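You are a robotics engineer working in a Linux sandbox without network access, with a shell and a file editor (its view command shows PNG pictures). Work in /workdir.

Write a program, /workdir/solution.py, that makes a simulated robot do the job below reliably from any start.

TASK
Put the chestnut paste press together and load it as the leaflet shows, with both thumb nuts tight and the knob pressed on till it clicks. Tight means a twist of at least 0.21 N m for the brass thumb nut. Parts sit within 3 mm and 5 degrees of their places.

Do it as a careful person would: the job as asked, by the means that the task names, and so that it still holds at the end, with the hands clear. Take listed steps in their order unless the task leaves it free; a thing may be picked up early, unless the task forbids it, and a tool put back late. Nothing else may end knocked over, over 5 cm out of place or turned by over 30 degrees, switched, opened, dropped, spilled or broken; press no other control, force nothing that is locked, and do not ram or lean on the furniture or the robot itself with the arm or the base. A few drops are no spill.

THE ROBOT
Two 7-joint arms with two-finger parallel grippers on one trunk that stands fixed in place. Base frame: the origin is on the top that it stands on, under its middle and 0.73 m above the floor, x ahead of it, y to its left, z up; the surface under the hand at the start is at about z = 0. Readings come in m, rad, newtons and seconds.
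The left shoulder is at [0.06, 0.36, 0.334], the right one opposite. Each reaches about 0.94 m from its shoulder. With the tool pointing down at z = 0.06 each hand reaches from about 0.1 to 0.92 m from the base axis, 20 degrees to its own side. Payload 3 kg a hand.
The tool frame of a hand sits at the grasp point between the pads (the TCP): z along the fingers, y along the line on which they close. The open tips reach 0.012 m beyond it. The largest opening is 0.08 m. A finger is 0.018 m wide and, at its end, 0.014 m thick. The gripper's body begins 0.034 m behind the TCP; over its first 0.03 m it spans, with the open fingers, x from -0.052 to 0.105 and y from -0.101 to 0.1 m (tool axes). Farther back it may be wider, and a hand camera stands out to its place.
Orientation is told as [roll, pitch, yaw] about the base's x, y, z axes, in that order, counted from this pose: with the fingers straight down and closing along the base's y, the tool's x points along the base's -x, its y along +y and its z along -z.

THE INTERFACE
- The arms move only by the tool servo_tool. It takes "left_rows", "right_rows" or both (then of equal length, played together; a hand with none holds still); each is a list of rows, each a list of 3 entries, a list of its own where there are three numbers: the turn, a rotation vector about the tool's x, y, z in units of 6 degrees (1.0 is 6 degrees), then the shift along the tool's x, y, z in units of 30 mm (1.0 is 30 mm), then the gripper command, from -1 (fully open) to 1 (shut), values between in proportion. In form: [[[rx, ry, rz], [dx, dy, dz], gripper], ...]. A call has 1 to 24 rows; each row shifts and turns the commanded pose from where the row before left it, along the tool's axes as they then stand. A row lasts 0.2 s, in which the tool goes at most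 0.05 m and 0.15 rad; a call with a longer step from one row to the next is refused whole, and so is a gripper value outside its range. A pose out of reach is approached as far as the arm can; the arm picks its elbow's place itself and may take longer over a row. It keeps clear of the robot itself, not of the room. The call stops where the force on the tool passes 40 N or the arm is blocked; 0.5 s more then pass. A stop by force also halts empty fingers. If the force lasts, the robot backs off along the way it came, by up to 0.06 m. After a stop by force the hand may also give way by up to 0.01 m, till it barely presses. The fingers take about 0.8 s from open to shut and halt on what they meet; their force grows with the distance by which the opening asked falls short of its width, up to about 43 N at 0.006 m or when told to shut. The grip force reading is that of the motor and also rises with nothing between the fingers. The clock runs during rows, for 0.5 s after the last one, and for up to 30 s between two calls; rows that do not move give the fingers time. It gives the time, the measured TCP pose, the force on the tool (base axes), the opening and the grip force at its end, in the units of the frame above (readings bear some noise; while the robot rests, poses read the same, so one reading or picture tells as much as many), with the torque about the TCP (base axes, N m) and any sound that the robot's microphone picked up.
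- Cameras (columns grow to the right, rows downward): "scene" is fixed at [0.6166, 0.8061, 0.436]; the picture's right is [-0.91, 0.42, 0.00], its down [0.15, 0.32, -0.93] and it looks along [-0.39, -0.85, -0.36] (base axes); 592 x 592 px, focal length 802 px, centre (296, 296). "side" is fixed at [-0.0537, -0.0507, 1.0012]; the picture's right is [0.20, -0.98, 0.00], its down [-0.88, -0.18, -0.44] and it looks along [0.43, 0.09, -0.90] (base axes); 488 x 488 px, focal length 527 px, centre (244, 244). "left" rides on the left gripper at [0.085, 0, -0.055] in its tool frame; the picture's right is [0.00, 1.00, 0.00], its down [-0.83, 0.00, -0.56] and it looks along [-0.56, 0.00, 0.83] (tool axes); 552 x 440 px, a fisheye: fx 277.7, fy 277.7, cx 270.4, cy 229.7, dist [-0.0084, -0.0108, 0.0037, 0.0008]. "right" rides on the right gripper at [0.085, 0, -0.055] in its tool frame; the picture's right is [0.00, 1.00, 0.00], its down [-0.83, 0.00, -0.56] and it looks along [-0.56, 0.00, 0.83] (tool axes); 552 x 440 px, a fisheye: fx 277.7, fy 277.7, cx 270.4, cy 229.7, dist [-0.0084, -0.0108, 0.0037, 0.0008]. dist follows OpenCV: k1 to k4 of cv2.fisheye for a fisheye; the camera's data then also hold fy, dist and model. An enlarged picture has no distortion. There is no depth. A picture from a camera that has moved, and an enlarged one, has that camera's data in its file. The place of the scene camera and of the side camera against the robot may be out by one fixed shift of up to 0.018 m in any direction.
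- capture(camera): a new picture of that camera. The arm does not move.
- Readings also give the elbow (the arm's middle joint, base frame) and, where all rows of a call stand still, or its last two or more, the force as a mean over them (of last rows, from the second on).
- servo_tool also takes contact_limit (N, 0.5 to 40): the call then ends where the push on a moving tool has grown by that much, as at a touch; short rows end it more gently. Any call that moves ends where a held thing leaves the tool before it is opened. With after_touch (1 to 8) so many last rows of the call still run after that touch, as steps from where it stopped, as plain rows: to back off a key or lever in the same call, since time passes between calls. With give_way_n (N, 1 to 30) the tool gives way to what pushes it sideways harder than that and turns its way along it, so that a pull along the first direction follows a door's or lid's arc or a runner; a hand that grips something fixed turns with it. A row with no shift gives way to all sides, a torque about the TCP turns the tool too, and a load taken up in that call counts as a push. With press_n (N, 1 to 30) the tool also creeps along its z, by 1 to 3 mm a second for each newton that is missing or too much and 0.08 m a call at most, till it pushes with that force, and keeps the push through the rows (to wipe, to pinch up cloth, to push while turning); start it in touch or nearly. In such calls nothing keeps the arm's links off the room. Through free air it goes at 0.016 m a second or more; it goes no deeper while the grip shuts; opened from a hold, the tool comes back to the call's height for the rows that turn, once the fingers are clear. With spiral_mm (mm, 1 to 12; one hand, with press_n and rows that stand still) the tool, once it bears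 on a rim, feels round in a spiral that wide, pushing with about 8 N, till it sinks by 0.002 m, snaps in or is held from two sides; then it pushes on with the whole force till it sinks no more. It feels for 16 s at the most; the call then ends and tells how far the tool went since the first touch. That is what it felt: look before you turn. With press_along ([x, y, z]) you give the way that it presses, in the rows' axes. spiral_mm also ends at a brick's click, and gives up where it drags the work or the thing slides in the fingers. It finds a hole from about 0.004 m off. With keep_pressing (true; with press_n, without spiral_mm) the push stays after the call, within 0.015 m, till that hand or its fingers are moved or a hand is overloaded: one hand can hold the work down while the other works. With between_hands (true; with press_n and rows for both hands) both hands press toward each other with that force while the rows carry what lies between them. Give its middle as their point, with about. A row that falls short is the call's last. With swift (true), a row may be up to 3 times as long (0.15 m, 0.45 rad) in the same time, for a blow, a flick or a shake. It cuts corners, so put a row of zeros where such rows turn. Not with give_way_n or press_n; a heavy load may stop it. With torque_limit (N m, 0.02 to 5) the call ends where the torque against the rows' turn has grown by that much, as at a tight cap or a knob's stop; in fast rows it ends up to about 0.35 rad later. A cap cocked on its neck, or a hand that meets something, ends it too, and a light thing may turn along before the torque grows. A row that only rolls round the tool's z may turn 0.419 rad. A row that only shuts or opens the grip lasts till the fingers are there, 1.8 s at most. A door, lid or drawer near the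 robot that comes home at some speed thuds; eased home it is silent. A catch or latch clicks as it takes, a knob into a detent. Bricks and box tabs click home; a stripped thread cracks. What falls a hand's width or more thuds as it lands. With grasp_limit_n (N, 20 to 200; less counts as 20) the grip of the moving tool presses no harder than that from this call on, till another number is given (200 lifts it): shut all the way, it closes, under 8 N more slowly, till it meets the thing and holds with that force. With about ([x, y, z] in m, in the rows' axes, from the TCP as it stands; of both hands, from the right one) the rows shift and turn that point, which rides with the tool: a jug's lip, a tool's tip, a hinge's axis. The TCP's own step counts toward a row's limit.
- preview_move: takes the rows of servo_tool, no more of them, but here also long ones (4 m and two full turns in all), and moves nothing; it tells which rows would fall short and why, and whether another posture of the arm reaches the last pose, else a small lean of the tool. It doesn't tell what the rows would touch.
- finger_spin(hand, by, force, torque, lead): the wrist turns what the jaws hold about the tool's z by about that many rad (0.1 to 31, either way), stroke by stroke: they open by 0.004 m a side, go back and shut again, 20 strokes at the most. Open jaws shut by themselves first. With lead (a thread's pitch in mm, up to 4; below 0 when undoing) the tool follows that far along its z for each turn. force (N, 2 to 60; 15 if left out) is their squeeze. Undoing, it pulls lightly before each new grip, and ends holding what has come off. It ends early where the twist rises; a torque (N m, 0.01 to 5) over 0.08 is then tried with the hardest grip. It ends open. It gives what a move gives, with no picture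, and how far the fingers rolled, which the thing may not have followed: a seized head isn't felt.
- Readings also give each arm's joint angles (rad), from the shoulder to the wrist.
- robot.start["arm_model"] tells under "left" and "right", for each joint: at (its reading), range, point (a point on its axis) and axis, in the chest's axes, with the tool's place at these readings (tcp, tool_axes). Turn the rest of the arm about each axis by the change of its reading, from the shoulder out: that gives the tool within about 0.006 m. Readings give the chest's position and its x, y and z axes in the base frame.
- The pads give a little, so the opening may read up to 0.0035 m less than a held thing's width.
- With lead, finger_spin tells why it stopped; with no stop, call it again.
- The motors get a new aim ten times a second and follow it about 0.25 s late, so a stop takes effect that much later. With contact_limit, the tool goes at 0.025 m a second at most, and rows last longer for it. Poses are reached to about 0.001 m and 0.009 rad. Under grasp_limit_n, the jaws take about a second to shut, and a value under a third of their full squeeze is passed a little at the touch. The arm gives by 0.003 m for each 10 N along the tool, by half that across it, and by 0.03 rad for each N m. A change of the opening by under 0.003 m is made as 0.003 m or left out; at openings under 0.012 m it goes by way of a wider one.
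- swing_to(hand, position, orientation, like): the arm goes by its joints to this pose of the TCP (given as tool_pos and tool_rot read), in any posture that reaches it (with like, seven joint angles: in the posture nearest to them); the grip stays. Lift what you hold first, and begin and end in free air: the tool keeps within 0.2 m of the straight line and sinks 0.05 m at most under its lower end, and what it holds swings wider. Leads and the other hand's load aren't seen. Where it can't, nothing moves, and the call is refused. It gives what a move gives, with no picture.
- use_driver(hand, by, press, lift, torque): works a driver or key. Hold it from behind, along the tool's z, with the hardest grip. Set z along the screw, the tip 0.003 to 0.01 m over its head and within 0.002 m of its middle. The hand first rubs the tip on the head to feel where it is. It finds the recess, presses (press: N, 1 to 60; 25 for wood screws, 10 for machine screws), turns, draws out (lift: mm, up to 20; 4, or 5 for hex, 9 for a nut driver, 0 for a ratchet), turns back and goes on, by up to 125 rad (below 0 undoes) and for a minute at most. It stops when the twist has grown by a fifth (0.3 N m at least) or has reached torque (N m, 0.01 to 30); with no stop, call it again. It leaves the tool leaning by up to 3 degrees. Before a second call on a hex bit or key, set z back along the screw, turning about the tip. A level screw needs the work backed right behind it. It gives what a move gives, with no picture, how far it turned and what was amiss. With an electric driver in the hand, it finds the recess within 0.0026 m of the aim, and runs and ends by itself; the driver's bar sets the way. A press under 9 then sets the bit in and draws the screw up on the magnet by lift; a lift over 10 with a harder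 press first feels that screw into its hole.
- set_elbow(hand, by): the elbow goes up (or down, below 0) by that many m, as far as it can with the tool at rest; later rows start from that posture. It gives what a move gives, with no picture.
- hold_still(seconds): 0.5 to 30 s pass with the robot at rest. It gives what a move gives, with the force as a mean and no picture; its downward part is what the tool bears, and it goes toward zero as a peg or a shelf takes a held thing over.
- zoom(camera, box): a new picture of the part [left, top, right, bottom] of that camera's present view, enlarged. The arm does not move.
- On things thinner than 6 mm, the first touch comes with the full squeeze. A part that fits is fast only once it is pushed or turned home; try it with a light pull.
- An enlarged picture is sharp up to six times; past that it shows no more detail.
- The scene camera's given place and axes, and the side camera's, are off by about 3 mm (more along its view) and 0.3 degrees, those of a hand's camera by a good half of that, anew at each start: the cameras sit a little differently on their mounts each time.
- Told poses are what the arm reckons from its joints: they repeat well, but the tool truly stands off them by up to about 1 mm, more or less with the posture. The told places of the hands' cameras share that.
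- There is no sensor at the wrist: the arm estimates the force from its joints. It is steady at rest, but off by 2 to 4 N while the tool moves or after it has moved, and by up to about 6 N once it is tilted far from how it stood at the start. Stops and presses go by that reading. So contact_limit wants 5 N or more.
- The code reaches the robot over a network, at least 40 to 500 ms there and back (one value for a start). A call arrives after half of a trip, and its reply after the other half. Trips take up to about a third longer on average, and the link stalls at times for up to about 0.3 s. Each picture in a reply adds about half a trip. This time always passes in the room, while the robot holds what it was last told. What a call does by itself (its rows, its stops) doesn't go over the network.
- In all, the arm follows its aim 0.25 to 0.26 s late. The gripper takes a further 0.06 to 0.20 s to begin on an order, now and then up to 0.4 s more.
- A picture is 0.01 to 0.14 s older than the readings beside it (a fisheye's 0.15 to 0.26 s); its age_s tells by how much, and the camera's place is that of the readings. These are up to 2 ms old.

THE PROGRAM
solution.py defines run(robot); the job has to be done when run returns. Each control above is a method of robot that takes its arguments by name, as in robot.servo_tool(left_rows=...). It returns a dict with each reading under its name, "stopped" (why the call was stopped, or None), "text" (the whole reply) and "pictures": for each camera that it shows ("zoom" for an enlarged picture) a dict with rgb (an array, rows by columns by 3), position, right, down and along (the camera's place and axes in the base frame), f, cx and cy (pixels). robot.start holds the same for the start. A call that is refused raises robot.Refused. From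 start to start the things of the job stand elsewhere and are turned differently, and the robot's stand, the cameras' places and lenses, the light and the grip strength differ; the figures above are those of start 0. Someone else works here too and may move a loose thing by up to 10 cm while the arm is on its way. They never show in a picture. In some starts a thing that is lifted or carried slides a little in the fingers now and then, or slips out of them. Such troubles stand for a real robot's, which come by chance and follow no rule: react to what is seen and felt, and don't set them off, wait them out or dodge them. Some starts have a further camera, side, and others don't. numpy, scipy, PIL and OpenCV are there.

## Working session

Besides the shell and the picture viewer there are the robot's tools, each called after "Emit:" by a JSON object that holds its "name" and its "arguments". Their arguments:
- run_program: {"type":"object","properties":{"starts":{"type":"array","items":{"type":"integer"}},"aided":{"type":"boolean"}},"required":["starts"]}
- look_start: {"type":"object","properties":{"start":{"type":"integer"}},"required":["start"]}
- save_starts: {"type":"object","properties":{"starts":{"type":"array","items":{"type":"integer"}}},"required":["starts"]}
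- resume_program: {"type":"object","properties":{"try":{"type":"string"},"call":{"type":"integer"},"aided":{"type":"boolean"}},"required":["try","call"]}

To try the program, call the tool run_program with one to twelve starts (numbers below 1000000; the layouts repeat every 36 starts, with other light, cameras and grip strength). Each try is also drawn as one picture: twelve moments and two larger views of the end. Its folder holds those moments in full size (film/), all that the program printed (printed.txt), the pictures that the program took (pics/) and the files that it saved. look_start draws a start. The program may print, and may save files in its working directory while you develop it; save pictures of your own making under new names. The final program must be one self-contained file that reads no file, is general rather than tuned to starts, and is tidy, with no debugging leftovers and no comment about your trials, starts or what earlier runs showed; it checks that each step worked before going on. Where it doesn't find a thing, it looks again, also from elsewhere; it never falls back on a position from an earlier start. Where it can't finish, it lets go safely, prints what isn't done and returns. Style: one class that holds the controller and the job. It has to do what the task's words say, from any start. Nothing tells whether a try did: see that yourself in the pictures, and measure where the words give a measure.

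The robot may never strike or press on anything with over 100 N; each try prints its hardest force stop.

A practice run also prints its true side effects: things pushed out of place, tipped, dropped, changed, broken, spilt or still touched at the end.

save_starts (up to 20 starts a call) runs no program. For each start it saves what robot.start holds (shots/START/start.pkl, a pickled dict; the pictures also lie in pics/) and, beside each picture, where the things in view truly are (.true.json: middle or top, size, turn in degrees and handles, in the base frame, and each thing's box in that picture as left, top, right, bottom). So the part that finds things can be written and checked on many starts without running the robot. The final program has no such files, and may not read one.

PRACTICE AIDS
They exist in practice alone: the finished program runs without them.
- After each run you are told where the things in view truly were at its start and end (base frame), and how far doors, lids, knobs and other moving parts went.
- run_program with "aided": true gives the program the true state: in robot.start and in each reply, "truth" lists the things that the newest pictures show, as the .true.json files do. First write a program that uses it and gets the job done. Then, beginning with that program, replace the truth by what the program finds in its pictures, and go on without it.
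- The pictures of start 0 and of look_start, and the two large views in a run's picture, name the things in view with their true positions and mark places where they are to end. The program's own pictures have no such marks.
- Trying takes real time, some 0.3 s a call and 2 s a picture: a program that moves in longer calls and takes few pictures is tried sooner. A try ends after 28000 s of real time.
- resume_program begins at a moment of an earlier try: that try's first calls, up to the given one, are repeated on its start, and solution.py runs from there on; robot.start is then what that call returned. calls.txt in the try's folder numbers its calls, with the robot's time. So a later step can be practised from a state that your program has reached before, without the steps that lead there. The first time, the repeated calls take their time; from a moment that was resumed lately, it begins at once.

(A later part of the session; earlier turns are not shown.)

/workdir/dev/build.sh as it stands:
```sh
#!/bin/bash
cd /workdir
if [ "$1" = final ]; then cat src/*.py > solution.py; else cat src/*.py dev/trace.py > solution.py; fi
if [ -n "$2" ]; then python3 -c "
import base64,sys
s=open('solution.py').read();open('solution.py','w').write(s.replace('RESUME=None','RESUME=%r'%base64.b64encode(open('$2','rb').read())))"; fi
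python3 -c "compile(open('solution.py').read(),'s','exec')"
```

```bash
cd /workdir; sed -n 59,139p src/h_job.py; sed -n 343,407p src/h_job.py; sed -n 570,856p src/h_job.py
```

```text
    def pose(self, hand=None):
        hand = hand or self.hand
        axes = Rotation.from_euler("xyz", self.readings[hand + "_tool_rot"]).as_matrix() @ FINGERS_DOWN
        return frame(1000 * np.array(self.readings[hand + "_tool_pos"]), axes)

    def opening(self, hand=None):
        return 1000 * self.readings[(hand or self.hand) + "_opening"]

    def bearing(self):
        """The upward force on the tool."""
        return self.readings[self.hand + "_contact_force"][2]

    def joints(self, hand=None):
        return np.array(self.readings[(hand or self.hand) + "_joint angles"])

    def command(self, name, **arguments):
        """Tells whether the call ended early: as the grip slackened, or at a touch or a twist that
        it was asked to feel for."""
        self.readings = getattr(self.robot, name)(**arguments)
        self.clicked |= "snap" in str(self.readings.get("heard"))
        stopped = self.readings["stopped"]
        if self.load and self.opening() < self.load.opening - 3:
            self.check_load()
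            self.load.opening = self.opening()
            raise RuntimeError("it has shifted in the fingers")
        if stopped and "asked" not in stopped and not self.slackened():
            raise RuntimeError(stopped)
        return bool(stopped)

    def slackened(self):
        return "left the tool" in str(self.readings["stopped"])

    def grip_force(self):
        forces = []
        for _ in range(3):
            self.readings = self.robot.hold_still(seconds=0.5)
            forces.append(self.readings[self.hand + "_gripper_force"])
        return np.mean(forces)

    def note_fall(self, part):
        """Notes the last known place of a part that may come to lie any way up, and that of its twin."""
        self.fallen[part.kind] = [other.pose[:2, 3] for other in [part, *self.loose] if other.kind == part.kind]

    def check_load(self):
        """Makes sure that the load is still felt in the fingers, or else seen there."""
        if self.load and (self.grip_force() < 0.3 or self.opening() < 1.5):
            if self.opening() < 1.5 or self.sight_load().support < 0.35:
                self.note_fall(self.held())
                self.load = self.way = None
                raise RuntimeError("it has slipped out of the fingers")

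    def written(self, rows):
        """Rows, each a turn and a shift in the tool's axes, as the robot takes them."""
        grip = float(np.clip(1 - self.asked[self.hand] / 40, -1, 1))
        return {self.hand + "_rows": [[(np.array(turn) / (6 * DEG)).tolist(), (np.array(shift) / 30).tolist(), grip]
                                      for turn, shift in rows]}

    def play(self, rows, **options):
        return any(self.command("servo_tool", **self.written(rows[first:first + 24]), **options)
                   for first in range(0, len(rows), 24))

    def rows_to(self, goal, pace):
        start = self.pose()
        turn, way = turn_between(start, goal), goal[:3, 3] - start[:3, 3]
        count = int(max(norm(way) / pace, norm(turn) / 0.12)) + 1
        return [(turn / count, way @ start[:3, :3] @ turned(turn * row / count) / count) for row in range(count)]

    def glide(self, goal, pace, settle=False, **options):
        """Moves the tool straight to a pose, by pace a row."""
        touched = self.play(self.rows_to(goal, pace) + [STILL] * 2 * settle, **options)
        if self.slackened():
            self.check_load()
            return self.glide(goal, pace, settle, **options)
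        if not touched and norm(self.pose()[:3, 3] - goal[:3, 3]) > 6 + pace / 2:
            raise RuntimeError("the arm fell short of its aim")
        return touched

    def lift(self, height, pace, **options):
        return self.glide(raised(self.pose(), height), pace, **options)

    def grip(self, opening, **options):
    def sight_part(self, part):
        """Measures where a loose part stands, from close by."""
        others = [other for other in [*self.loose, *self.press, POLE_FOOT] if other is not part]
        view = self.look_at(bounds(part, 10))
        pose = sighted(view, part, others, 0.5 * 0.85 ** len(self.doubts), part.kind in self.fallen)
        if pose is None:
            self.doubts.append(Record(kind=part.kind, view=view))
            raise RuntimeError(f"the {part.kind} is not where it was")
        part.pose = pose

    def sight_load(self, view=None, others=()):
        """Measures how the load sits in the fingers, if it is to be made out there. Loads slide down
        more readily than sideways, and the outline of a shiny sleeve says little about its distance."""
        load, view = self.load, view or self.look_at(bounds(self.held(), 12))
        squeeze = view.tool @ np.diag([1, load.opening / load.step.width if load.part.kind == "paste" else 1, 1, 1])
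        kept = Record(kind=load.part.kind, pose=squeeze @ inverse(load.grasp))
        slides, sideways = lattice((12, 0, 12), 0.6) @ view.tool[:3, :3].T, 2 if kept.kind == "sleeve" else 0.4
        shift = best_shift(view, [kept], slides[slides[:, 2] < 6], others, stiffness=(sideways, sideways, 0.02))
        slid = Record(kind=kept.kind, pose=shifted(kept.pose, shift))
        for body in (kept, slid):
            fit([view], [group([body], (1.5, 0.7, 1.5, 0.7, 2, 0.7 if SHAPES[body.kind].slab else 0))], others)
            body.support = support(view, [body], others)
        seen = slid if slid.support > 1.1 * kept.support else kept
        seen.sure = seen.support > max(0.2, 0.4 * 0.9 ** self.troubles * (seen.kind == "ring"))
        if seen.sure:
            held = inverse(squeeze) @ seen.pose
            load.grasp = inverse(frame(held[:3, 3], Rotation.from_matrix(held[:3, :3]).as_matrix()))
        return seen

    def sight_press(self, points, reach):
        """Measures where the press and the load are, in one picture of some points."""
        view = self.look_at(np.vstack([points, bounds(self.held(), 5)]))
        held = self.sight_load(view, self.press)
        if not held.sure:
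            self.check_load()
            raise RuntimeError("it does not sit right in the fingers")
        seen = press_in(view, self.press, reach, [held])
        if support(view, seen, [held]) < 0.2:
            raise RuntimeError("the press is not where it was")
        self.press = seen

    def sight_seat(self, step):
        """The part that sits in a step's seat or is caught just above it; None if none is seen."""
        part = seated(step, self.press[0].pose)
        view = self.look_at(bounds(part, 20))
        *self.press, home = press_in(view, self.press + [part], 3)
        shift = best_shift(view, [home], lattice((3, 3, 12), 0.7) + (0, 0, 13), self.press)
        caught = Record(kind=step.kind, pose=shifted(home.pose, shift))
        fit([view], [group([caught], (1, 1, 1.5, 2, 2, 0.5 if SHAPES[step.kind].slab else 0))], self.press)
        for part in (home, caught):
            part.support = support(view, [part], self.press)
        least = SEAT_SUPPORTS.get(step.kind, 0.33)
        if caught.support > max(1.2 * home.support + 0.03, least + 0.08):
            return caught
        return home if home.support > least else None

    # Planning

    def seat_of(self, step, gate=-1):
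        """Where a step's part sits when it is in line with one of its gates."""
        kind, height = step.gates[gate]
        guide = next((part for part in self.press if part.kind == kind), self.press[0]).pose
        x, y, _ = apply(guide, (step.at, 0, height - guide[2, 3]))
        return upright((x, y, step.seat), yaw_of(self.press[0].pose))

    # Handling

    def before_sill(self, tool):
        return shifted(tool, way_out(self.room.brink, apply(tool, self.skin())))

    def go_down(self, tool):
        """Goes to a pose below, slowly over the last part of the way."""
        free = self.before_sill(tool)
        if self.pose()[2, 3] > tool[2, 3] + 30:
            self.glide(raised(free, 24), 30)
        if free[0, 3] < tool[0, 3] - 5:
            self.glide(free, 8)
        self.glide(tool, 8, settle=True)

    def hover(self, way):
        """Swings to the top of a descent; tells whether the robot agrees that it can go down there."""
        self.way = way
        if self.swing(way.high):
            self.play([STILL])
            rows = self.rows_to(self.before_sill(way.tool), 25)
            if "short" not in self.robot.preview_move(**self.written(rows))["text"]:
                return True
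        self.shunned.append((way, REFUSED))
        return False

    def bring(self, put):
        """Carries the load to the top of a descent, or of one like it if that one won't do."""
        load, stances = self.load, put.stances
        for _ in range(4):
            if put and self.hover(put):
                return put
            put = self.best_descent(self.maps(self.hand), self.hand, load.step, stances, load.grasp, 8,
                                    load.step.kind == "nut")
        raise RuntimeError("the hand can't bring it down")

    def overlap(self, part, tool):
        """How far a part reaches up past the finger tips, with the tool in a pose."""
        return corners_of(part.kind, part.pose)[:, 2].max() - tool[2, 3] + FINGER_TIP

    def take(self, step, part, pick):
        part.pose = pick.stance
        self.sight_part(part)
        tool = grasp_on(part, pick.grasp)
        self.go_down(raised(tool, self.overlap(part, tool) + 25))
        if len(self.doubts) < 2:
            self.sight_part(part)
        tool = grasp_on(part, pick.grasp)
        self.note_fall(part)
        self.glide(raised(tool, self.overlap(part, tool) + 5), 5)
        if all(self.glide(tool, 3, contact_limit=8) and self.pose()[2, 3] > tool[2, 3] + 2.5 for _ in range(2)):
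            raise RuntimeError("the hand met something on its way down")
        if SHAPES[part.kind].slab or part.kind == "cup" and lean_of(part.pose) > UPSIDE_DOWN:
            self.glide(tool @ frame((0, 0, 7)), 1, contact_limit=6)  # Thin edges are held as deep as can be.
        if part.kind == "paste":
            self.pinch(step.width)
        else:
            self.grip(0, grasp_limit_n=GRIP_LIMITS.get(part.kind, 200))
        if not -step.slack < self.opening() - step.width < 2:
            raise RuntimeError("the fingers did not close on it")
        off = inverse(part.pose @ pick.grasp) @ self.pose()
        grasp = pick.grasp @ frame(off[:3, 3] * (1, 0, 1), spin(1, turn_between(np.eye(4), off)[1]))
        self.loose = [other for other in self.loose if other is not part]
        self.load = Record(part=part, step=step, grasp=grasp, opening=self.opening(), pick=pick)
        self.found_again(part.kind)

    def found_again(self, kind):
        self.fallen.pop(kind, None)
        self.doubts, self.unseen = [], None

    def pinch(self, width):
        """Holds something soft. Jaws that come from far or ask for much squeeze it too hard."""
        for opening in width - np.arange(1.6, 6):
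            self.grip(width + 8, grasp_limit_n=200)
            self.grip(opening + 3.2)
            self.grip(opening)
            self.grip(self.opening() if self.opening() > opening - 3 else opening)
            if self.grip_force() > 0.6:
                return
        raise RuntimeError("the fingers did not close on it")

    def drag(self, plan):
        """Draws the press over the table by one of its posts."""
        tool, self.lost = plan.pick.tool, True
        depth = POST_TOP + 30 - tool[2, 3]
        self.go_down(raised(tool, depth))
        if self.glide(tool, 5, contact_limit=10):
            raise RuntimeError("the hand met something on its way down")
        self.grip(0, grasp_limit_n=200)
        if self.opening() < 3:
            raise RuntimeError("the fingers did not close on the post")
        self.play(self.rows_to(shifted(self.pose(), plan.way), 4) + [STILL])
        self.press = moved_press(self.press, plan.end)
        self.grip(DRAG_OPENING)
        self.lift(depth, 5)

    def held(self):
        return Record(kind=self.load.part.kind, pose=self.pose() @ inverse(self.load.grasp))

    def underside(self):
        return self.held().pose[2, 3]

    def lower_to(self, height, pace, force):
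        """Lowers the load until its underside is at a height; tells whether it got there."""
        self.lift(height - self.underside(), pace, contact_limit=force)
        return self.underside() < height + 2

    def let_go(self):
        """Opens the fingers and lifts them off the part, which is returned."""
        part, step = self.load.part, self.load.step
        part.pose, self.load = self.held().pose, None
        self.grip(step.width + 8)
        self.lift(self.overlap(part, self.pose()) + 8, 5)
        return part

    def set_down(self, put):
        """Puts the load on the table. Unless it was held upright, it has to be looked for afterwards."""
        put, load = self.bring(put), self.load
        self.go_down(raised(put.stance, 40) @ load.grasp)
        if not self.sight_load().sure or load.step not in LEAFLET:
            self.note_fall(self.held())
            self.lost = True
        if not self.glide(raised(put.stance, 6) @ load.grasp, 5, contact_limit=10):
            self.lift(-7, 1, contact_limit=6)
        self.loose.append(self.let_go())
        self.rise()

    def held_seat(self, step, gate):
        """A step's seat, turned as the load is."""
        seat, held = self.seat_of(step, gate), self.held().pose
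        if SHAPES[step.kind].slab:
            return nearest_alike(step.kind, seat, held)
        return upright(seat[:3, 3], yaw_of(held))

    def look_over_seat(self, step):
        """Holds the load where one picture shows both it and what it has to go on or into."""
        form, seat, top = SHAPES[step.kind], self.held_seat(step, 0), step.gates[0][1]
        mouth = Record(kind=step.kind, pose=raised(seat, top - step.seat))
        if form.slab:
            maps, side = self.maps(self.hand), np.copysign(1, self.load.grasp[1, 3])
            asides = [mouth.pose @ frame((0, side * way, 20)) @ self.load.grasp for way in (-60, -40, 70, 0)]
            tool = next((tool for tool in asides if descent_to(maps, self.hand, tool, self.skin(), 0)), asides[-1])
            points = apply(self.press[0].pose, list(product((-POST, POST), [0], (0, POST_TOP))))
        else:
            tool = raised(mouth.pose, 18 + 1.3 * form.radius) @ self.load.grasp
            points = apply(mouth.pose, np.vstack([circle(form.radius + 12), circle(form.radius + 12, -20)]))
        self.go_down(tool)
        self.sight_press(points, 8 if form.slab else 3)

    def pass_gate(self, step, gate, nudges):
        """Leads the load down past one of its gates, trying each nudge in turn."""
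        height = step.gates[gate][1]
        seat = self.held_seat(step, gate)
        for nudge in nudges:
            for gap in (12, 6, 3, 1.5):
                if self.underside() > height + gap + 1 or gap < 2:
                    tool = shifted(seat, np.add(nudge, (0, 0, height + gap - step.seat))) @ self.load.grasp
                    self.glide(tool, max(gap / 2, 2), contact_limit=8)
            free = self.bearing()
            if self.lower_to(max(height - 7, step.seat + max(step.short, 1)), 1.5, 8) and self.bearing() < free + 4:
                return True
            self.lift(height + 5 - self.underside(), 2)
        return False

    def insert(self, step, put):
        """Leads the load into its seat. From high above, a slab hides the press."""
        self.bring(put)
        if SHAPES[step.kind].slab:
            self.sight_load()
        else:
            self.sight_press(bounds(self.press[0], 0), 8)
        for nudges in NUDGES:
            if clearance(self.maps(self.hand), apply(raised(self.held_seat(step, -1), step.short) @ self.load.grasp,
                                                     hand_skin(step.width + 8)[:len(HAND_SKIN)])) < 0:
                raise RuntimeError(f"the hand has no room with the {step.kind} held like this")
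            self.look_over_seat(step)
            if all(self.pass_gate(step, gate, nudges) for gate in range(len(step.gates))) and self.slide_home(step):
                return
            self.lift(step.gates[0][1] + 20 - self.underside(), 5)
        raise RuntimeError(f"the {step.kind} does not go in")

    def slide_home(self, step):
        """Lowers the load the rest of the way, in line with the base as far as its guide has play.
        Where it catches, as on the shoulder below a post's thread, it is nudged around."""
        off = (seated(step, self.press[0].pose).pose - self.seat_of(step))[:3, 3] * (1, 1, 0)
        if norm(off) > 0.5:
            self.glide(shifted(self.pose(), unit(off) * min(norm(off), 1.5)), 1, contact_limit=8)
        end, line = step.seat + step.short, self.pose()
        for force, nudge in zip(range(10, 17), [*circle(1.2, count=6), (0, 0, 0)]):
            if self.underside() < end + 6 or self.lower_to(end + 4, 5, force):
                return self.lower_to(end - 0.5, 1, 6) or self.underside() < end + 3
            self.glide(raised(shifted(line, nudge), self.pose()[2, 3] - line[2, 3]), 1, contact_limit=8)
        return False

    def roll(self, angle, sink=0.0, pace=0.38, **options):
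        """Turns the tool about its own axis, clockwise from above; returns whether a twist
        stopped it and how far it got."""
        count, start = int(abs(angle) / pace) + 1, self.pose()
        twisted = self.play([((0, 0, angle / count), (0, 0, sink / count))] * count, **options)
        return twisted, (turn_between(start, self.pose())[2] - angle / 2 + np.pi) % (2 * np.pi) + angle / 2 - np.pi

    def stroke(self, step, height, angle, pace, torque):
        """Grips the nut anew at a height and turns it on; returns what roll does."""
        self.grip(step.width + 10)
        first, last = free_roll(self.maps(self.hand), self.hand, self.joints(), hand_skin(step.width + 10))
        angle = min(angle, last - first)
        self.roll(min(last - angle, 0))
        x, y, _ = self.seat_of(step)[:3, 3]
        axes = tool_axes(yaw_of(self.pose() @ frame(rotation=FINGERS_DOWN)))
        self.glide(frame((x, y, max(height, OVER_PISTON)), axes), 2)
        self.grip(0)
        if self.opening() > step.width - 5:
            sink = min(angle * THREAD_LEAD, self.pose()[2, 3] - OVER_PISTON)
            result = self.roll(angle, sink, pace, torque_limit=torque)
            if self.opening() > step.width - 5:
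                return result
        raise RuntimeError("the fingers have lost the nut")

    def screw_down(self, step, thread):
        """Turns the held nut down its post: fast over most of the thread that it surely has before it,
        then slowly until three strokes running end at a twist. After each twist comes a short stroke
        in which the pads slip, which they do past tight and well before the thread would suffer."""
        top, turn, firm = self.underside() + step.tip + FINGER_TIP + 2, 0, 0
        load, self.load, self.unseen = self.load, None, seated(step, self.press[0].pose)
        for _ in range(120):
            height, free = top - turn * THREAD_LEAD, thread - 3 - turn
            angle, pace, torque = (min(free, 4.2), 0.38, JAMMED) if free > 1 else (2, 0.1, TIGHT)
            twisted, angle = self.stroke(step, height, angle, pace, torque)
            turn += angle + (self.stroke(step, height, 0.7, 0.2, JAMMED)[1] if twisted else 0)
            firm = firm + 1 if twisted and angle < 0.6 and turn > thread else 0
            if firm == 3:
                self.load = load
                return
            if turn > 1.5 * THREAD:
                break
        raise RuntimeError("the nut does not come tight")

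    def press_home(self, step):
        """Pushes the knob with the shut fingers, ever deeper until it clicks. The arm's give limits
        the force, and each push is brief so as to spare the paste."""
        top = self.seat_of(step)[:3, 3] + (0, 0, SHAPES["knob"].height + step.short)
        axes = self.pose()[:3, :3]
        tool = frame(top - FINGER_TIP * axes[:, 2], axes)
        self.glide(raised(tool, 15), 5)
        self.grip(0)
        for depth in (18, 22, 26, 29, 32, 35):
            if not self.clicked:
                self.glide(raised(tool, 3), 3, settle=True)
                self.play([((0, 0, 0), way * depth * axes[2]) for way in (-1, 1)])
        self.glide(raised(tool, 20), 5)
        self.grip(60)
        self.lift(45, 15, settle=True)
        if not self.clicked:
            raise RuntimeError("the knob does not click")

    def inspect(self, step):
        """The part in a step's seat, as the hand sees it from above; a knob is pressed home first."""
        part = self.sight_seat(step)
        if part and step.kind == "knob" and not self.clicked and part.pose[2, 3] < step.seat + 6:
            self.press_home(step)
            part = self.sight_seat(step)
        self.rise()
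        return part

    def accept(self, step, part):
        """Adds a part to the press if it is in its place, else to the loose ones; tells which."""
        off = (part.pose - seated(step, self.press[0].pose).pose)[:3, 3]
        if norm(off[:2]) > 4 or off[2] > (3.5 if step.short else 4.5) or lean_of(part.pose) > 6 * DEG:
            self.loose.append(part)
            return False
        self.press = moved_press(self.press + [part], levelled(self.press[0].pose))
        self.found_again(part.kind)
        return True

    def search_seat(self, step):
        """Looks for a missing part in its seat."""
        seat = self.seat_of(step)
        ways = [self.best_descent(self.maps(hand), hand, step, alike(step.kind, raised(seat, 60)),
                                  grasp_of(step, step.spots[0], 0), 30) for hand in SIDES]
        way = min((way for way in ways if way), key=lambda way: way.cost, default=None)
        if way:
            self.use(way.hand)
            self.grip(step.width + 30)
            if self.hover(way):
                self.go_down(way.tool)
                return self.inspect(step)
        return None
```

```bash
cd /workdir; dev/build.sh final; awk 'length>120' solution.py | wc -l; wc -l solution.py; cp solution.py dev/final_v2.py; sed -n 1,40p solution.py; grep -n -i "truth\|trace\|debug\|start [0-9]\|open(" solution.py | head; grep -n "print(" solution.py; pgrep -fa monte | head -3
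```

```text
0
2235 solution.py
"""Assembles and loads the chestnut paste press, in the order of its leaflet.

Lengths are in millimetres and angles in radians; a pose is a 4 x 4 matrix in the base frame.
"""
from copy import copy
from functools import lru_cache
from heapq import heappop, heappush
from itertools import product
from types import SimpleNamespace as Record

import cv2
import numpy as np
from scipy.spatial.transform import Rotation

DEG = np.pi / 180


# ----------------------------------------------------------------------------------------------
# Poses
# ----------------------------------------------------------------------------------------------

def spin(axis, angle):
    """Rotation matrices about the x (0), y (1) or z (2) axis."""
    angle = np.asarray(angle, float)
    out = np.zeros(angle.shape + (3, 3))
    i, j = (axis + 1) % 3, (axis + 2) % 3
    out[..., axis, axis] = 1
    out[..., i, i] = out[..., j, j] = np.cos(angle)
    out[..., j, i] = np.sin(angle)
    out[..., i, j] = -np.sin(angle)
    return out


def frame(position=(0, 0, 0), rotation=np.eye(3)):
    out = np.eye(4)
    out[:3, :3], out[:3, 3] = rotation, position
    return out


def upright(position, yaw=0.0):
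1035:def footprint(body, margin):
1043:    own = footprint(part, 6)
1046:        room.holders |= room.lesser & np.isin(labels, labels[own]) & footprint(part, 60)
1546:            self.own_ground = grown(self.room.bare, 4) | np.any([footprint(part, 80) for part in self.loose], 0)
1567:        table = allowed & ~footprint(self.press[0], 5)
1570:            perches = allowed & grown(self.room.holders | footprint(self.press[0], 0), SHAPES[kind].radius)
1606:                allowed &= ~footprint(other, 0.7 * (SHAPES[kind].slab or (0, SHAPES[kind].radius))[1])
1705:                taken |= footprint(other, 4)
1706:        return free_places(part.kind, taken, (self.room.heights > 50) | footprint(self.press[0], 0))
1787:        return [Record(poses=[self.press[0].pose], gone=gone, reserved=footprint(part, 130), cost=2 * len(gone))
1792:        base, around, options = self.press[0].pose, ~footprint(self.press[0], 14), []
1793:        spots = [footprint(other, 8) & around for other in self.loose]
1794:        fixed = ~self.room.bare & ~np.any([footprint(other, 20) for other in self.loose + self.press], 0)
2206:            print(f"{subject}: {trouble}")
2230:            print("Not done: " + ", ".join(step.kind for step in self.to_do))
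```

Emit:
{"name": "run_program", "arguments": {"starts": [24,25,26,27], "aided": false}}

```text
start 24: the program ran to its end; ended at 1324 s after 934 calls; force stops 0; side effects: none; picture: runs/061_start24/film.png
truly, at the start (base frame, m): press base middle [0.24, 0.154, 0.089], turned -82.0 degrees; catch cup middle [0.276, -0.25, 0.01], turned 130.0 degrees; barrel shelf middle [0.26, 0.365, 0.019], turned 12.0 degrees; perforated die middle [0.381, -0.251, 0.015], turned 140.0 degrees; red seal ring middle [0.45, -0.155, 0.004], turned 8.0 degrees; clear barrel middle [0.242, -0.042, 0.025], turned 148.0 degrees; chestnut paste roll middle [0.138, 0.045, 0.018], turned 179.0 degrees; piston middle [0.386, -0.063, 0.043], turned 172.0 degrees; long sleeve middle [0.42, 0.462, 0.053], turned -77.0 degrees; long sleeve middle [0.433, 0.408, 0.053], turned -77.0 degrees; top bar middle [0.242, 0.449, 0.02], turned 12.0 degrees; guide bush middle [0.296, -0.156, 0.009], turned -63.0 degrees; brass thumb nut middle [0.44, 0.201, 0.007], turned 57.0 degrees; brass thumb nut middle [0.545, -0.191, 0.007], turned 15.0 degrees; round knob middle [0.378, -0.148, 0.013], turned -59.0 degrees; press leaflet middle [0.586, 0.143, 0.133], turned -94.0 degrees
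truly, at the end (base frame, m): press base middle [0.239, 0.153, 0.089], turned -82.0 degrees; catch cup middle [0.239, 0.154, 0.028], turned 41.0 degrees; barrel shelf middle [0.24, 0.154, 0.066], turned 98.0 degrees; perforated die middle [0.24, 0.154, 0.077], turned 138.0 degrees; red seal ring middle [0.24, 0.154, 0.081], turned 16.0 degrees; clear barrel middle [0.239, 0.154, 0.11], turned -43.0 degrees; chestnut paste roll middle [0.239, 0.156, 0.109], turned 107.0 degrees; piston middle [0.239, 0.155, 0.169], turned -90.0 degrees; long sleeve middle [0.232, 0.215, 0.111], turned 170.0 degrees; long sleeve middle [0.247, 0.092, 0.111], turned -29.0 degrees; top bar middle [0.239, 0.154, 0.157], turned 98.0 degrees; guide bush middle [0.239, 0.155, 0.161], turned 53.0 degrees; brass thumb nut middle [0.231, 0.215, 0.169], turned 88.0 degrees; brass thumb nut middle [0.248, 0.092, 0.169], turned 87.0 degrees; round knob middle [0.239, 0.155, 0.215], turned 17.0 degrees

start 25: the program ran to its end; ended at 1246 s after 876 calls; force stops 0; side effects: none; picture: runs/061_start25/film.png
truly, at the start (base frame, m): press base middle [0.333, -0.012, 0.089], turned -89.0 degrees; catch cup middle [0.209, -0.099, 0.01], turned 171.0 degrees; barrel shelf middle [0.25, 0.156, 0.019], turned -21.0 degrees; perforated die middle [0.42, -0.443, 0.015], turned -92.0 degrees; red seal ring middle [0.165, -0.009, 0.004], turned -162.0 degrees; clear barrel middle [0.197, -0.22, 0.025], turned 167.0 degrees; chestnut paste roll middle [0.3, -0.352, 0.018], turned -153.0 degrees; piston middle [0.484, -0.294, 0.043], turned 3.0 degrees; long sleeve middle [0.415, 0.225, 0.053], turned -78.0 degrees; long sleeve middle [0.426, 0.17, 0.053], turned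 -78.0 degrees; top bar middle [0.28, 0.237, 0.02], turned -21.0 degrees; guide bush middle [0.072, -0.099, 0.009], turned -179.0 degrees; brass thumb nut middle [0.326, -0.243, 0.007], turned 91.0 degrees; brass thumb nut middle [0.047, -0.154, 0.007], turned 11.0 degrees; round knob middle [0.222, -0.35, 0.013], turned -158.0 degrees; press leaflet middle [0.575, -0.019, 0.133], turned -93.0 degrees
truly, at the end (base frame, m): press base middle [0.333, -0.012, 0.089], turned -89.0 degrees; catch cup middle [0.333, -0.012, 0.028], turned 140.0 degrees; barrel shelf middle [0.333, -0.012, 0.066], turned -89.0 degrees; perforated die middle [0.333, -0.012, 0.077], turned -41.0 degrees; red seal ring middle [0.332, -0.013, 0.081], turned 170.0 degrees; clear barrel middle [0.333, -0.012, 0.11], turned 168.0 degrees; chestnut paste roll middle [0.332, -0.01, 0.109], turned -163.0 degrees; piston middle [0.333, -0.012, 0.169], turned 75.0 degrees; long sleeve middle [0.332, 0.05, 0.111], turned -7.0 degrees; long sleeve middle [0.335, -0.074, 0.111], turned -81.0 degrees; top bar middle [0.333, -0.012, 0.157], turned -90.0 degrees; guide bush middle [0.334, -0.012, 0.161], turned 1.0 degrees; brass thumb nut middle [0.334, -0.074, 0.169], turned 139.0 degrees; brass thumb nut middle [0.332, 0.05, 0.169], turned 61.0 degrees; round knob middle [0.333, -0.012, 0.215], turned -77.0 degrees
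truly, parts that move: window sash turns from 0 (shut) to 80 (open) degrees: 0 at the start, 0 to 0 on the way, 0 at the end
cup: the cup is not where it was

start 26: the program ran to its end; ended at 1233 s after 848 calls; force stops 0; side effects: none; picture: runs/061_start26/film.png
truly, at the start (base frame, m): press base middle [0.308, -0.006, 0.089], turned -84.0 degrees; catch cup middle [0.236, -0.339, 0.01], turned 91.0 degrees; barrel shelf middle [0.28, 0.174, 0.019], turned 4.0 degrees; perforated die middle [0.509, -0.29, 0.015], turned -40.0 degrees; red seal ring middle [0.233, -0.217, 0.004], turned 30.0 degrees; clear barrel middle [0.137, -0.452, 0.025], turned -87.0 degrees; chestnut paste roll middle [0.423, -0.096, 0.018], turned 162.0 degrees; piston middle [0.2, -0.117, 0.043], turned -34.0 degrees; long sleeve middle [0.416, 0.232, 0.053], turned -78.0 degrees; long sleeve middle [0.428, 0.177, 0.053], turned -78.0 degrees; top bar middle [0.275, 0.26, 0.02], turned 4.0 degrees; guide bush middle [0.401, -0.414, 0.009], turned -53.0 degrees; brass thumb nut middle [0.136, -0.189, 0.007], turned 26.0 degrees; brass thumb nut middle [0.424, -0.039, 0.007], turned -167.0 degrees; round knob middle [0.4, -0.31, 0.013], turned 12.0 degrees; press leaflet middle [0.574, -0.008, 0.133], turned -88.0 degrees
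truly, at the end (base frame, m): press base middle [0.307, -0.006, 0.089], turned -85.0 degrees; catch cup middle [0.308, -0.006, 0.028], turned 106.0 degrees; barrel shelf middle [0.307, -0.006, 0.066], turned 95.0 degrees; perforated die middle [0.307, -0.006, 0.077], turned 56.0 degrees; red seal ring middle [0.308, -0.006, 0.081], turned 54.0 degrees; clear barrel middle [0.307, -0.005, 0.11], turned 38.0 degrees; chestnut paste roll middle [0.307, -0.006, 0.109], turned 67.0 degrees; piston middle [0.308, -0.005, 0.169], turned 72.0 degrees; long sleeve middle [0.302, 0.055, 0.111], turned -149.0 degrees; long sleeve middle [0.313, -0.067, 0.111], turned -68.0 degrees; top bar middle [0.308, -0.005, 0.157], turned -85.0 degrees; guide bush middle [0.308, -0.005, 0.161], turned 83.0 degrees; brass thumb nut middle [0.313, -0.068, 0.169], turned -34.0 degrees; brass thumb nut middle [0.302, 0.055, 0.169], turned 162.0 degrees; round knob middle [0.308, -0.005, 0.215], turned 87.0 degrees

start 27: the program ran to its end; ended at 1597 s after 1043 calls; force stops 0; side effects: none; picture: runs/061_start27/film.png
truly, at the start (base frame, m): press base middle [0.241, 0.184, 0.089], turned 77.0 degrees; catch cup middle [0.167, -0.015, 0.01], turned -85.0 degrees; barrel shelf middle [0.265, 0.35, 0.019], turned -9.0 degrees; perforated die middle [0.138, -0.166, 0.015], turned -150.0 degrees; red seal ring middle [0.249, -0.03, 0.004], turned -1.0 degrees; clear barrel middle [0.432, 0.226, 0.025], turned 63.0 degrees; chestnut paste roll middle [0.364, 0.096, 0.018], turned -10.0 degrees; piston middle [0.275, -0.239, 0.043], turned -68.0 degrees; long sleeve middle [0.432, 0.422, 0.053], turned -101.0 degrees; long sleeve middle [0.422, 0.367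, 0.053], turned -101.0 degrees; top bar middle [0.279, 0.434, 0.02], turned -9.0 degrees; guide bush middle [0.461, -0.199, 0.009], turned -149.0 degrees; brass thumb nut middle [0.211, -0.204, 0.007], turned -84.0 degrees; brass thumb nut middle [0.427, -0.083, 0.007], turned -13.0 degrees; round knob middle [0.369, -0.094, 0.013], turned -91.0 degrees; press leaflet middle [0.596, 0.188, 0.133], turned -90.0 degrees
truly, at the end (base frame, m): press base middle [0.242, 0.184, 0.089], turned 77.0 degrees; catch cup middle [0.242, 0.184, 0.028], turned -139.0 degrees; barrel shelf middle [0.242, 0.184, 0.066], turned -103.0 degrees; perforated die middle [0.243, 0.183, 0.077], turned 97.0 degrees; red seal ring middle [0.243, 0.183, 0.081], turned -24.0 degrees; clear barrel middle [0.244, 0.184, 0.11], turned 149.0 degrees; chestnut paste roll middle [0.244, 0.184, 0.109], turned -41.0 degrees; piston middle [0.243, 0.184, 0.169], turned 19.0 degrees; long sleeve middle [0.228, 0.124, 0.111], turned 150.0 degrees; long sleeve middle [0.256, 0.245, 0.111], turned 59.0 degrees; top bar middle [0.242, 0.185, 0.157], turned -103.0 degrees; guide bush middle [0.243, 0.184, 0.161], turned -10.0 degrees; brass thumb nut middle [0.256, 0.244, 0.169], turned -166.0 degrees; brass thumb nut middle [0.227, 0.124, 0.169], turned -158.0 degrees; round knob middle [0.243, 0.184, 0.215], turned -24.0 degrees
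truly, parts that move: window sash turns from 0 (shut) to 80 (open) degrees: 0 at the start, 0 to 0 on the way, 0 at the end
shelf: the shelf is not where it was
```

```bash
cd /workdir/dev; cat nutfinal.py
python3 nutfinal.py 061_start24 440,201,57 545,-191,15 231,215,88 248,92,87
python3 nutfinal.py 061_start25 326,-243,91 47,-154,11 334,-74,139 332,50,61
python3 nutfinal.py 061_start26 136,-189,26 424,-39,-167 313,-68,-34 302,55,162
python3 nutfinal.py 061_start27 211,-204,-84 427,-83,-13 256,244,-166 227,124,-158
```

```text
# nut twist in unaided runs: args run x0,y0,yaw0 x0,y0,yaw0 x1,y1,yaw1 x1,y1,yaw1 (true start and end of both nuts)
from frompics import *
run=sys.argv[1];N=[np.array(a.split(','),float) for a in sys.argv[2:]];T=[]
for f in sorted(glob.glob(rundir(run)+'/pics/*zoom.json'),key=lambda f:int(f.split('/')[-1].split('_')[0])):
    p=json.load(open(f));T.append((int(f.split('/')[-1].split('_')[0]),told_eye(p)@inverse(TOLD['left'])))
yaw=lambda t:yaw_of(t@frame(rotation=FINGERS_DOWN))/DEG
out=[]
for s in N[:2]:
    pos,y,i=s[:2],s[2],0
    while True:
        i=next((k for k in range(i,len(T)-1) if norm(T[k][1][:2,3]-pos)<12 and T[k][1][2,3]<70),None)
        if i is None:out.append('?');break
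        j=i+1 if T[i+1][1][2,3]<70 else i+2
        y+=yaw(T[j][1])-yaw(T[i][1]);pos=T[j][1][:2,3]
        if j==i+2:
            e=min(N[2:],key=lambda e:norm(e[:2]-pos));d=(y-e[2])%360
            out.append('%.0f deg past 6 turns = %.2f N m'%(d,.02*d) if norm(e[:2]-pos)<8 else '?');break
        i=j+1
print(run,out)
061_start24 ['16 deg past 6 turns = 0.33 N m', '16 deg past 6 turns = 0.32 N m']
061_start25 ['13 deg past 6 turns = 0.25 N m', '11 deg past 6 turns = 0.21 N m']
061_start26 ['17 deg past 6 turns = 0.33 N m', '17 deg past 6 turns = 0.33 N m']
061_start27 ['19 deg past 6 turns = 0.37 N m', '12 deg past 6 turns = 0.24 N m']
```

View /workdir/runs/061_start27/film.png

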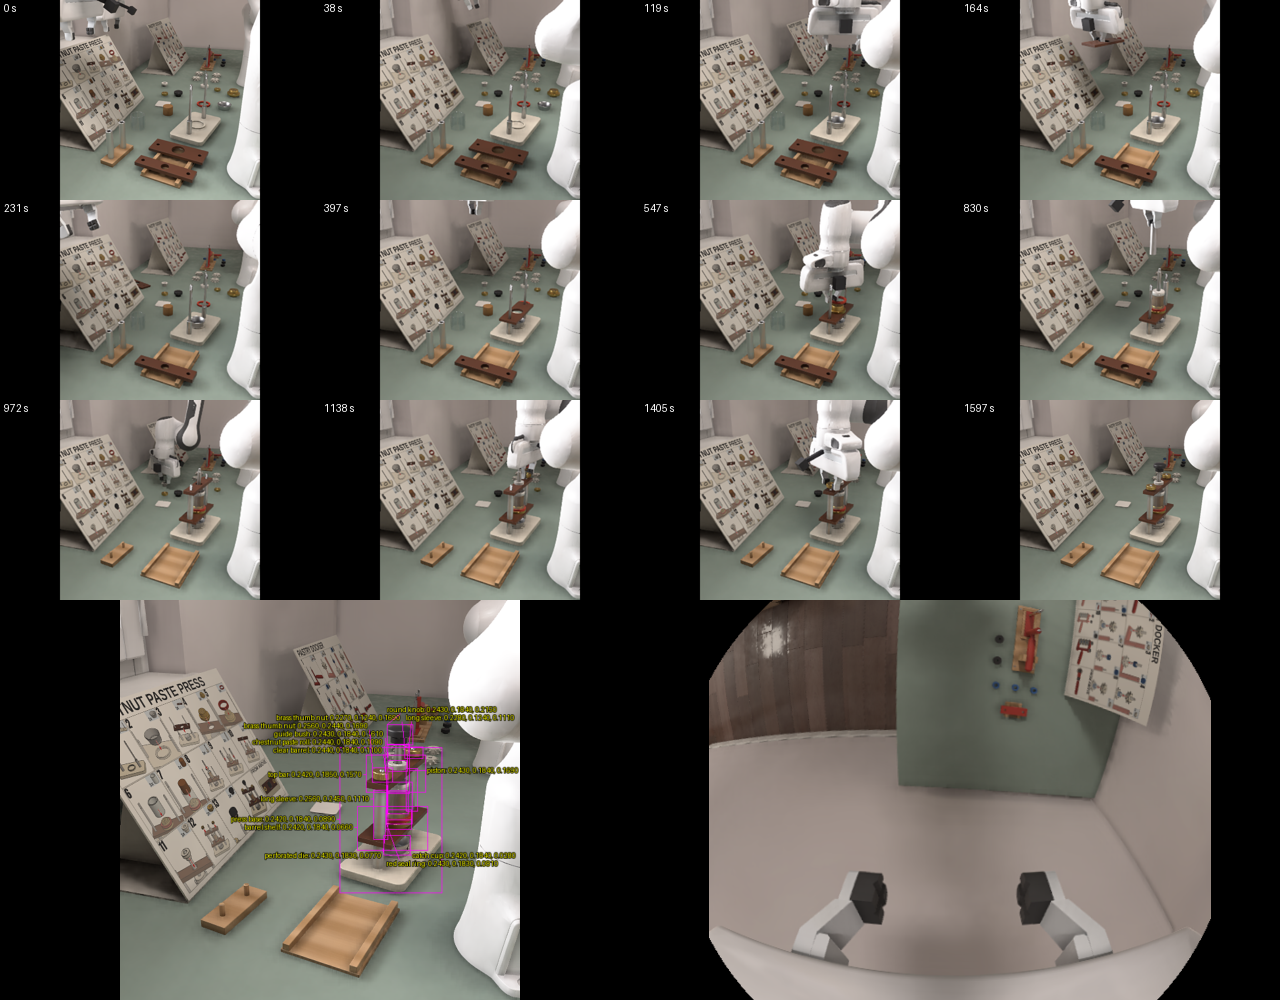

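```bash
cd /workdir; ls runs/061_start25 | head; tail -150 runs/061_start25/calls.txt | cut -c1-170 | head -60; cat dev/nuts.py
```

```text
calls.txt
film
film.png
pics
printed.txt
solution.py
727 1028.5 s servo_tool
728 1029.2 s servo_tool
729 1031.0 s servo_tool
730 1032.4 s servo_tool
731 1033.3 s servo_tool
732 1035.0 s servo_tool
733 1035.9 s servo_tool
734 1037.0 s servo_tool
735 1040.0 s servo_tool
736 1041.4 s servo_tool
737 1044.5 s servo_tool
738 1045.3 s servo_tool
739 1046.5 s servo_tool
740 1049.5 s servo_tool
741 1050.9 s servo_tool
742 1054.0 s servo_tool
743 1054.8 s servo_tool
744 1055.8 s servo_tool
745 1058.8 s servo_tool
746 1060.2 s servo_tool
747 1063.3 s servo_tool
748 1064.1 s servo_tool
749 1065.3 s servo_tool
750 1068.2 s servo_tool
751 1069.2 s servo_tool
752 1072.4 s servo_tool
753 1073.2 s servo_tool
754 1074.1 s servo_tool
755 1077.1 s servo_tool
756 1078.5 s servo_tool
757 1081.7 s servo_tool
758 1082.4 s servo_tool
759 1083.8 s servo_tool
760 1086.8 s servo_tool
761 1088.2 s servo_tool
762 1091.3 s servo_tool
763 1092.1 s servo_tool
764 1093.3 s servo_tool
765 1096.3 s servo_tool
766 1097.2 s servo_tool
767 1100.4 s servo_tool
768 1101.2 s servo_tool
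769 1102.2 s servo_tool
770 1105.1 s servo_tool
771 1106.5 s servo_tool
772 1108.0 s servo_tool
773 1108.7 s servo_tool
774 1109.7 s servo_tool
775 1111.7 s servo_tool
776 1113.4 s servo_tool
777 1115.3 s servo_tool
778 1116.1 s servo_tool
779 1117.1 s servo_tool
780 1123.5 s servo_tool
781 1124.5 s servo_tool
782 1126.5 s servo_tool
783 1127.3 s servo_tool
784 1128.2 s servo_tool
785 1132.3 s servo_tool
786 1133.3 s servo_tool
import sys;sys.path.insert(0,'/workdir/dev')
from at import *
def P(r,h):return frame(1000*np.array(r[h+'_tool_pos']),Rotation.from_euler('xyz',r[h+'_tool_rot']).as_matrix()@FINGERS_DOWN)
def T(r,name,p):return min((t for t in r['truth'] if t['name']==name),key=lambda t:norm(np.array(t['centre'])*1000-p))
for run in sys.argv[1:]:
    R=raw(run);seq=[];last=-99
    for n,(name,kw,r) in enumerate(R):
        if name=='servo_tool' and 'torque_limit' in kw:
            h='left' if 'left_rows' in kw else 'right'
            if n-last>9:seq.append([])
            last=n
            b,c=P(R[n-1][2],h),P(r,h)
            ang=(turn_between(b,c)[2]+1)%(2*np.pi)-1
            n0,n1=(T(R[k][2],'brass thumb nut',c[:3,3]) for k in (n-1,n+1))
            d=(n0['yaw']-n1['yaw']+60)%360-60
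            seq[-1].append((ang/DEG,d,kw['torque_limit'],bool(r['stopped']),n0['centre'][2]*1000))
    for S in seq:
        S=np.array(S);k=next((i for i in range(len(S)) if S[i,0]-S[i,1]>12 and S[:i,0].sum()>400),len(S)-3)
        print(run,'z0 %.0f'%S[0,4],'nut total %.0f'%S[:,1].sum(),' '.join('%.0f/%.0f%s'%(a,d,'!'*int(s)) for a,d,l,s,z in S[k:][:9]))
```

```bash
cd /workdir/dev; python3 nuts.py $(cd ../runs; ls -d 05[4-8]* 060*) 2>&1 | cut -c1-150 | tail -70
```

```text
054_start49 z0 176 nut total 2176 32/12! 39/6 13/0! 40/0 11/0! 40/1
054_start49 z0 176 nut total 2174 40/8 88/1! 40/0 1/0! 40/0 4/0! 39/0 9/0! 40/0
054_start55 z0 176 nut total 2172 39/10 1/0! 40/0 1/0! 39/0 0/1! 40/0
054_start55 z0 176 nut total 2192 104/81! 40/7 0/0! 39/0 2/0! 39/0 2/0! 39/1
054_start72 z0 176 nut total 2180 40/24 2/0! 40/0 1/0! 40/1 1/-1! 40/1
054_start72 z0 176 nut total 2181 40/1 1/0! 40/0 2/0! 40/1
055_start38 z0 176 nut total 2179 40/18 1/0! 40/1
055_start38 z0 176 nut total 2182 40/7 1/0! 40/0 1/1! 39/0 2/0! 40/0
055_start42 z0 176 nut total 2186 39/16 4/0! 39/1 8/0! 39/1
055_start42 z0 176 nut total 2175 40/6 4/0! 39/3 20/0! 40/1 5/-5! 40/2
055_start52 z0 176 nut total 2172 34/13! 40/1 6/0! 40/0 6/0! 40/0
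055_start52 z0 176 nut total 2172 40/13 2/0! 40/0 21/0! 40/0 114/1 2/0! 40/0 2/0!
056_start55 z0 176 nut total 2181 39/21 1/1! 40/2 1/0! 39/1 1/0! 40/0
056_start55 z0 176 nut total 2195 39/19! 1/0! 40/5
056_start75 z0 176 nut total 2178 40/5 20/0! 40/0 2/0! 40/1 1/0! 40/0
056_start75 z0 176 nut total 2176 40/6 2/0! 40/1 11/0! 40/0 11/0! 40/0
056_start76 z0 176 nut total 2174 40/11 14/0! 40/1 17/0! 40/0 21/0! 40/1
056_start76 z0 176 nut total 2179 40/5 14/0! 40/0 2/0! 40/0 18/0! 39/1
057_start73 z0 176 nut total 2172 110/67! 40/2 1/0! 40/0 2/0! 40/0 3/0! 39/0
057_start73 z0 176 nut total 2177 40/6 23/0! 40/0 2/0! 40/0 1/0! 40/1
057_start78 z0 176 nut total 2181 40/6 1/0! 39/0 1/0! 40/1
057_start78 z0 176 nut total 2183 40/15 20/2! 40/1 0/0! 40/1 11/0! 40/0
057_start84 z0 176 nut total 2171 40/11 6/0! 39/1 7/0! 40/0
057_start84 z0 176 nut total 2176 40/11 1/0! 40/0 1/1! 40/0 1/0! 40/0
058_start55 z0 176 nut total 2181 39/14 3/-2! 39/6 12/0! 39/0 2/0! 40/0
058_start55 z0 176 nut total 2179 39/13 8/0! 39/2 14/0! 40/1 3/-4! 39/3
058_start74 z0 176 nut total 2178 40/8 11/0! 39/1 13/0! 39/0 13/0! 40/1
058_start74 z0 176 nut total 2176 40/12 10/0! 40/2 6/0! 40/0 14/0! 40/1
058_start77 z0 176 nut total 2179 40/14 3/0! 40/0 1/0! 40/1 3/0! 40/0
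058_start77 z0 176 nut total 2178 40/17 8/0! 39/1 14/0! 39/0 11/0! 40/0
058_start81 z0 176 nut total 2182 40/6 2/0! 40/1 13/0! 40/0 10/0! 40/1
058_start81 z0 176 nut total 2179 40/11 8/0! 39/1 21/1! 40/0 2/0! 41/0
060_start23 z0 176 nut total 2172 83/70! 40/3 0/0! 40/1 1/0! 40/0 115/1 0/0! 40/0
060_start56 z0 176 nut total 2175 40/6 8/0! 40/0 2/1! 40/0 3/0! 40/0
060_start56 z0 176 nut total 2176 40/5 21/0! 40/1 0/0! 40/0 61/1! 40/0 11/0! 40/0
060_start79 z0 176 nut total 2178 40/24 2/-3! 40/6 16/-1! 40/1 19/0! 40/1
060_start79 z0 176 nut total 2179 40/6 5/0! 39/1 13/0! 40/0 14/0! 39/0
060_start80 z0 176 nut total 2176 40/18 1/2! 39/1 5/-1! 39/1 3/0! 40/1
060_start80 z0 176 nut total 2179 40/15 8/0! 40/2 14/0! 39/0 11/0! 39/1
```

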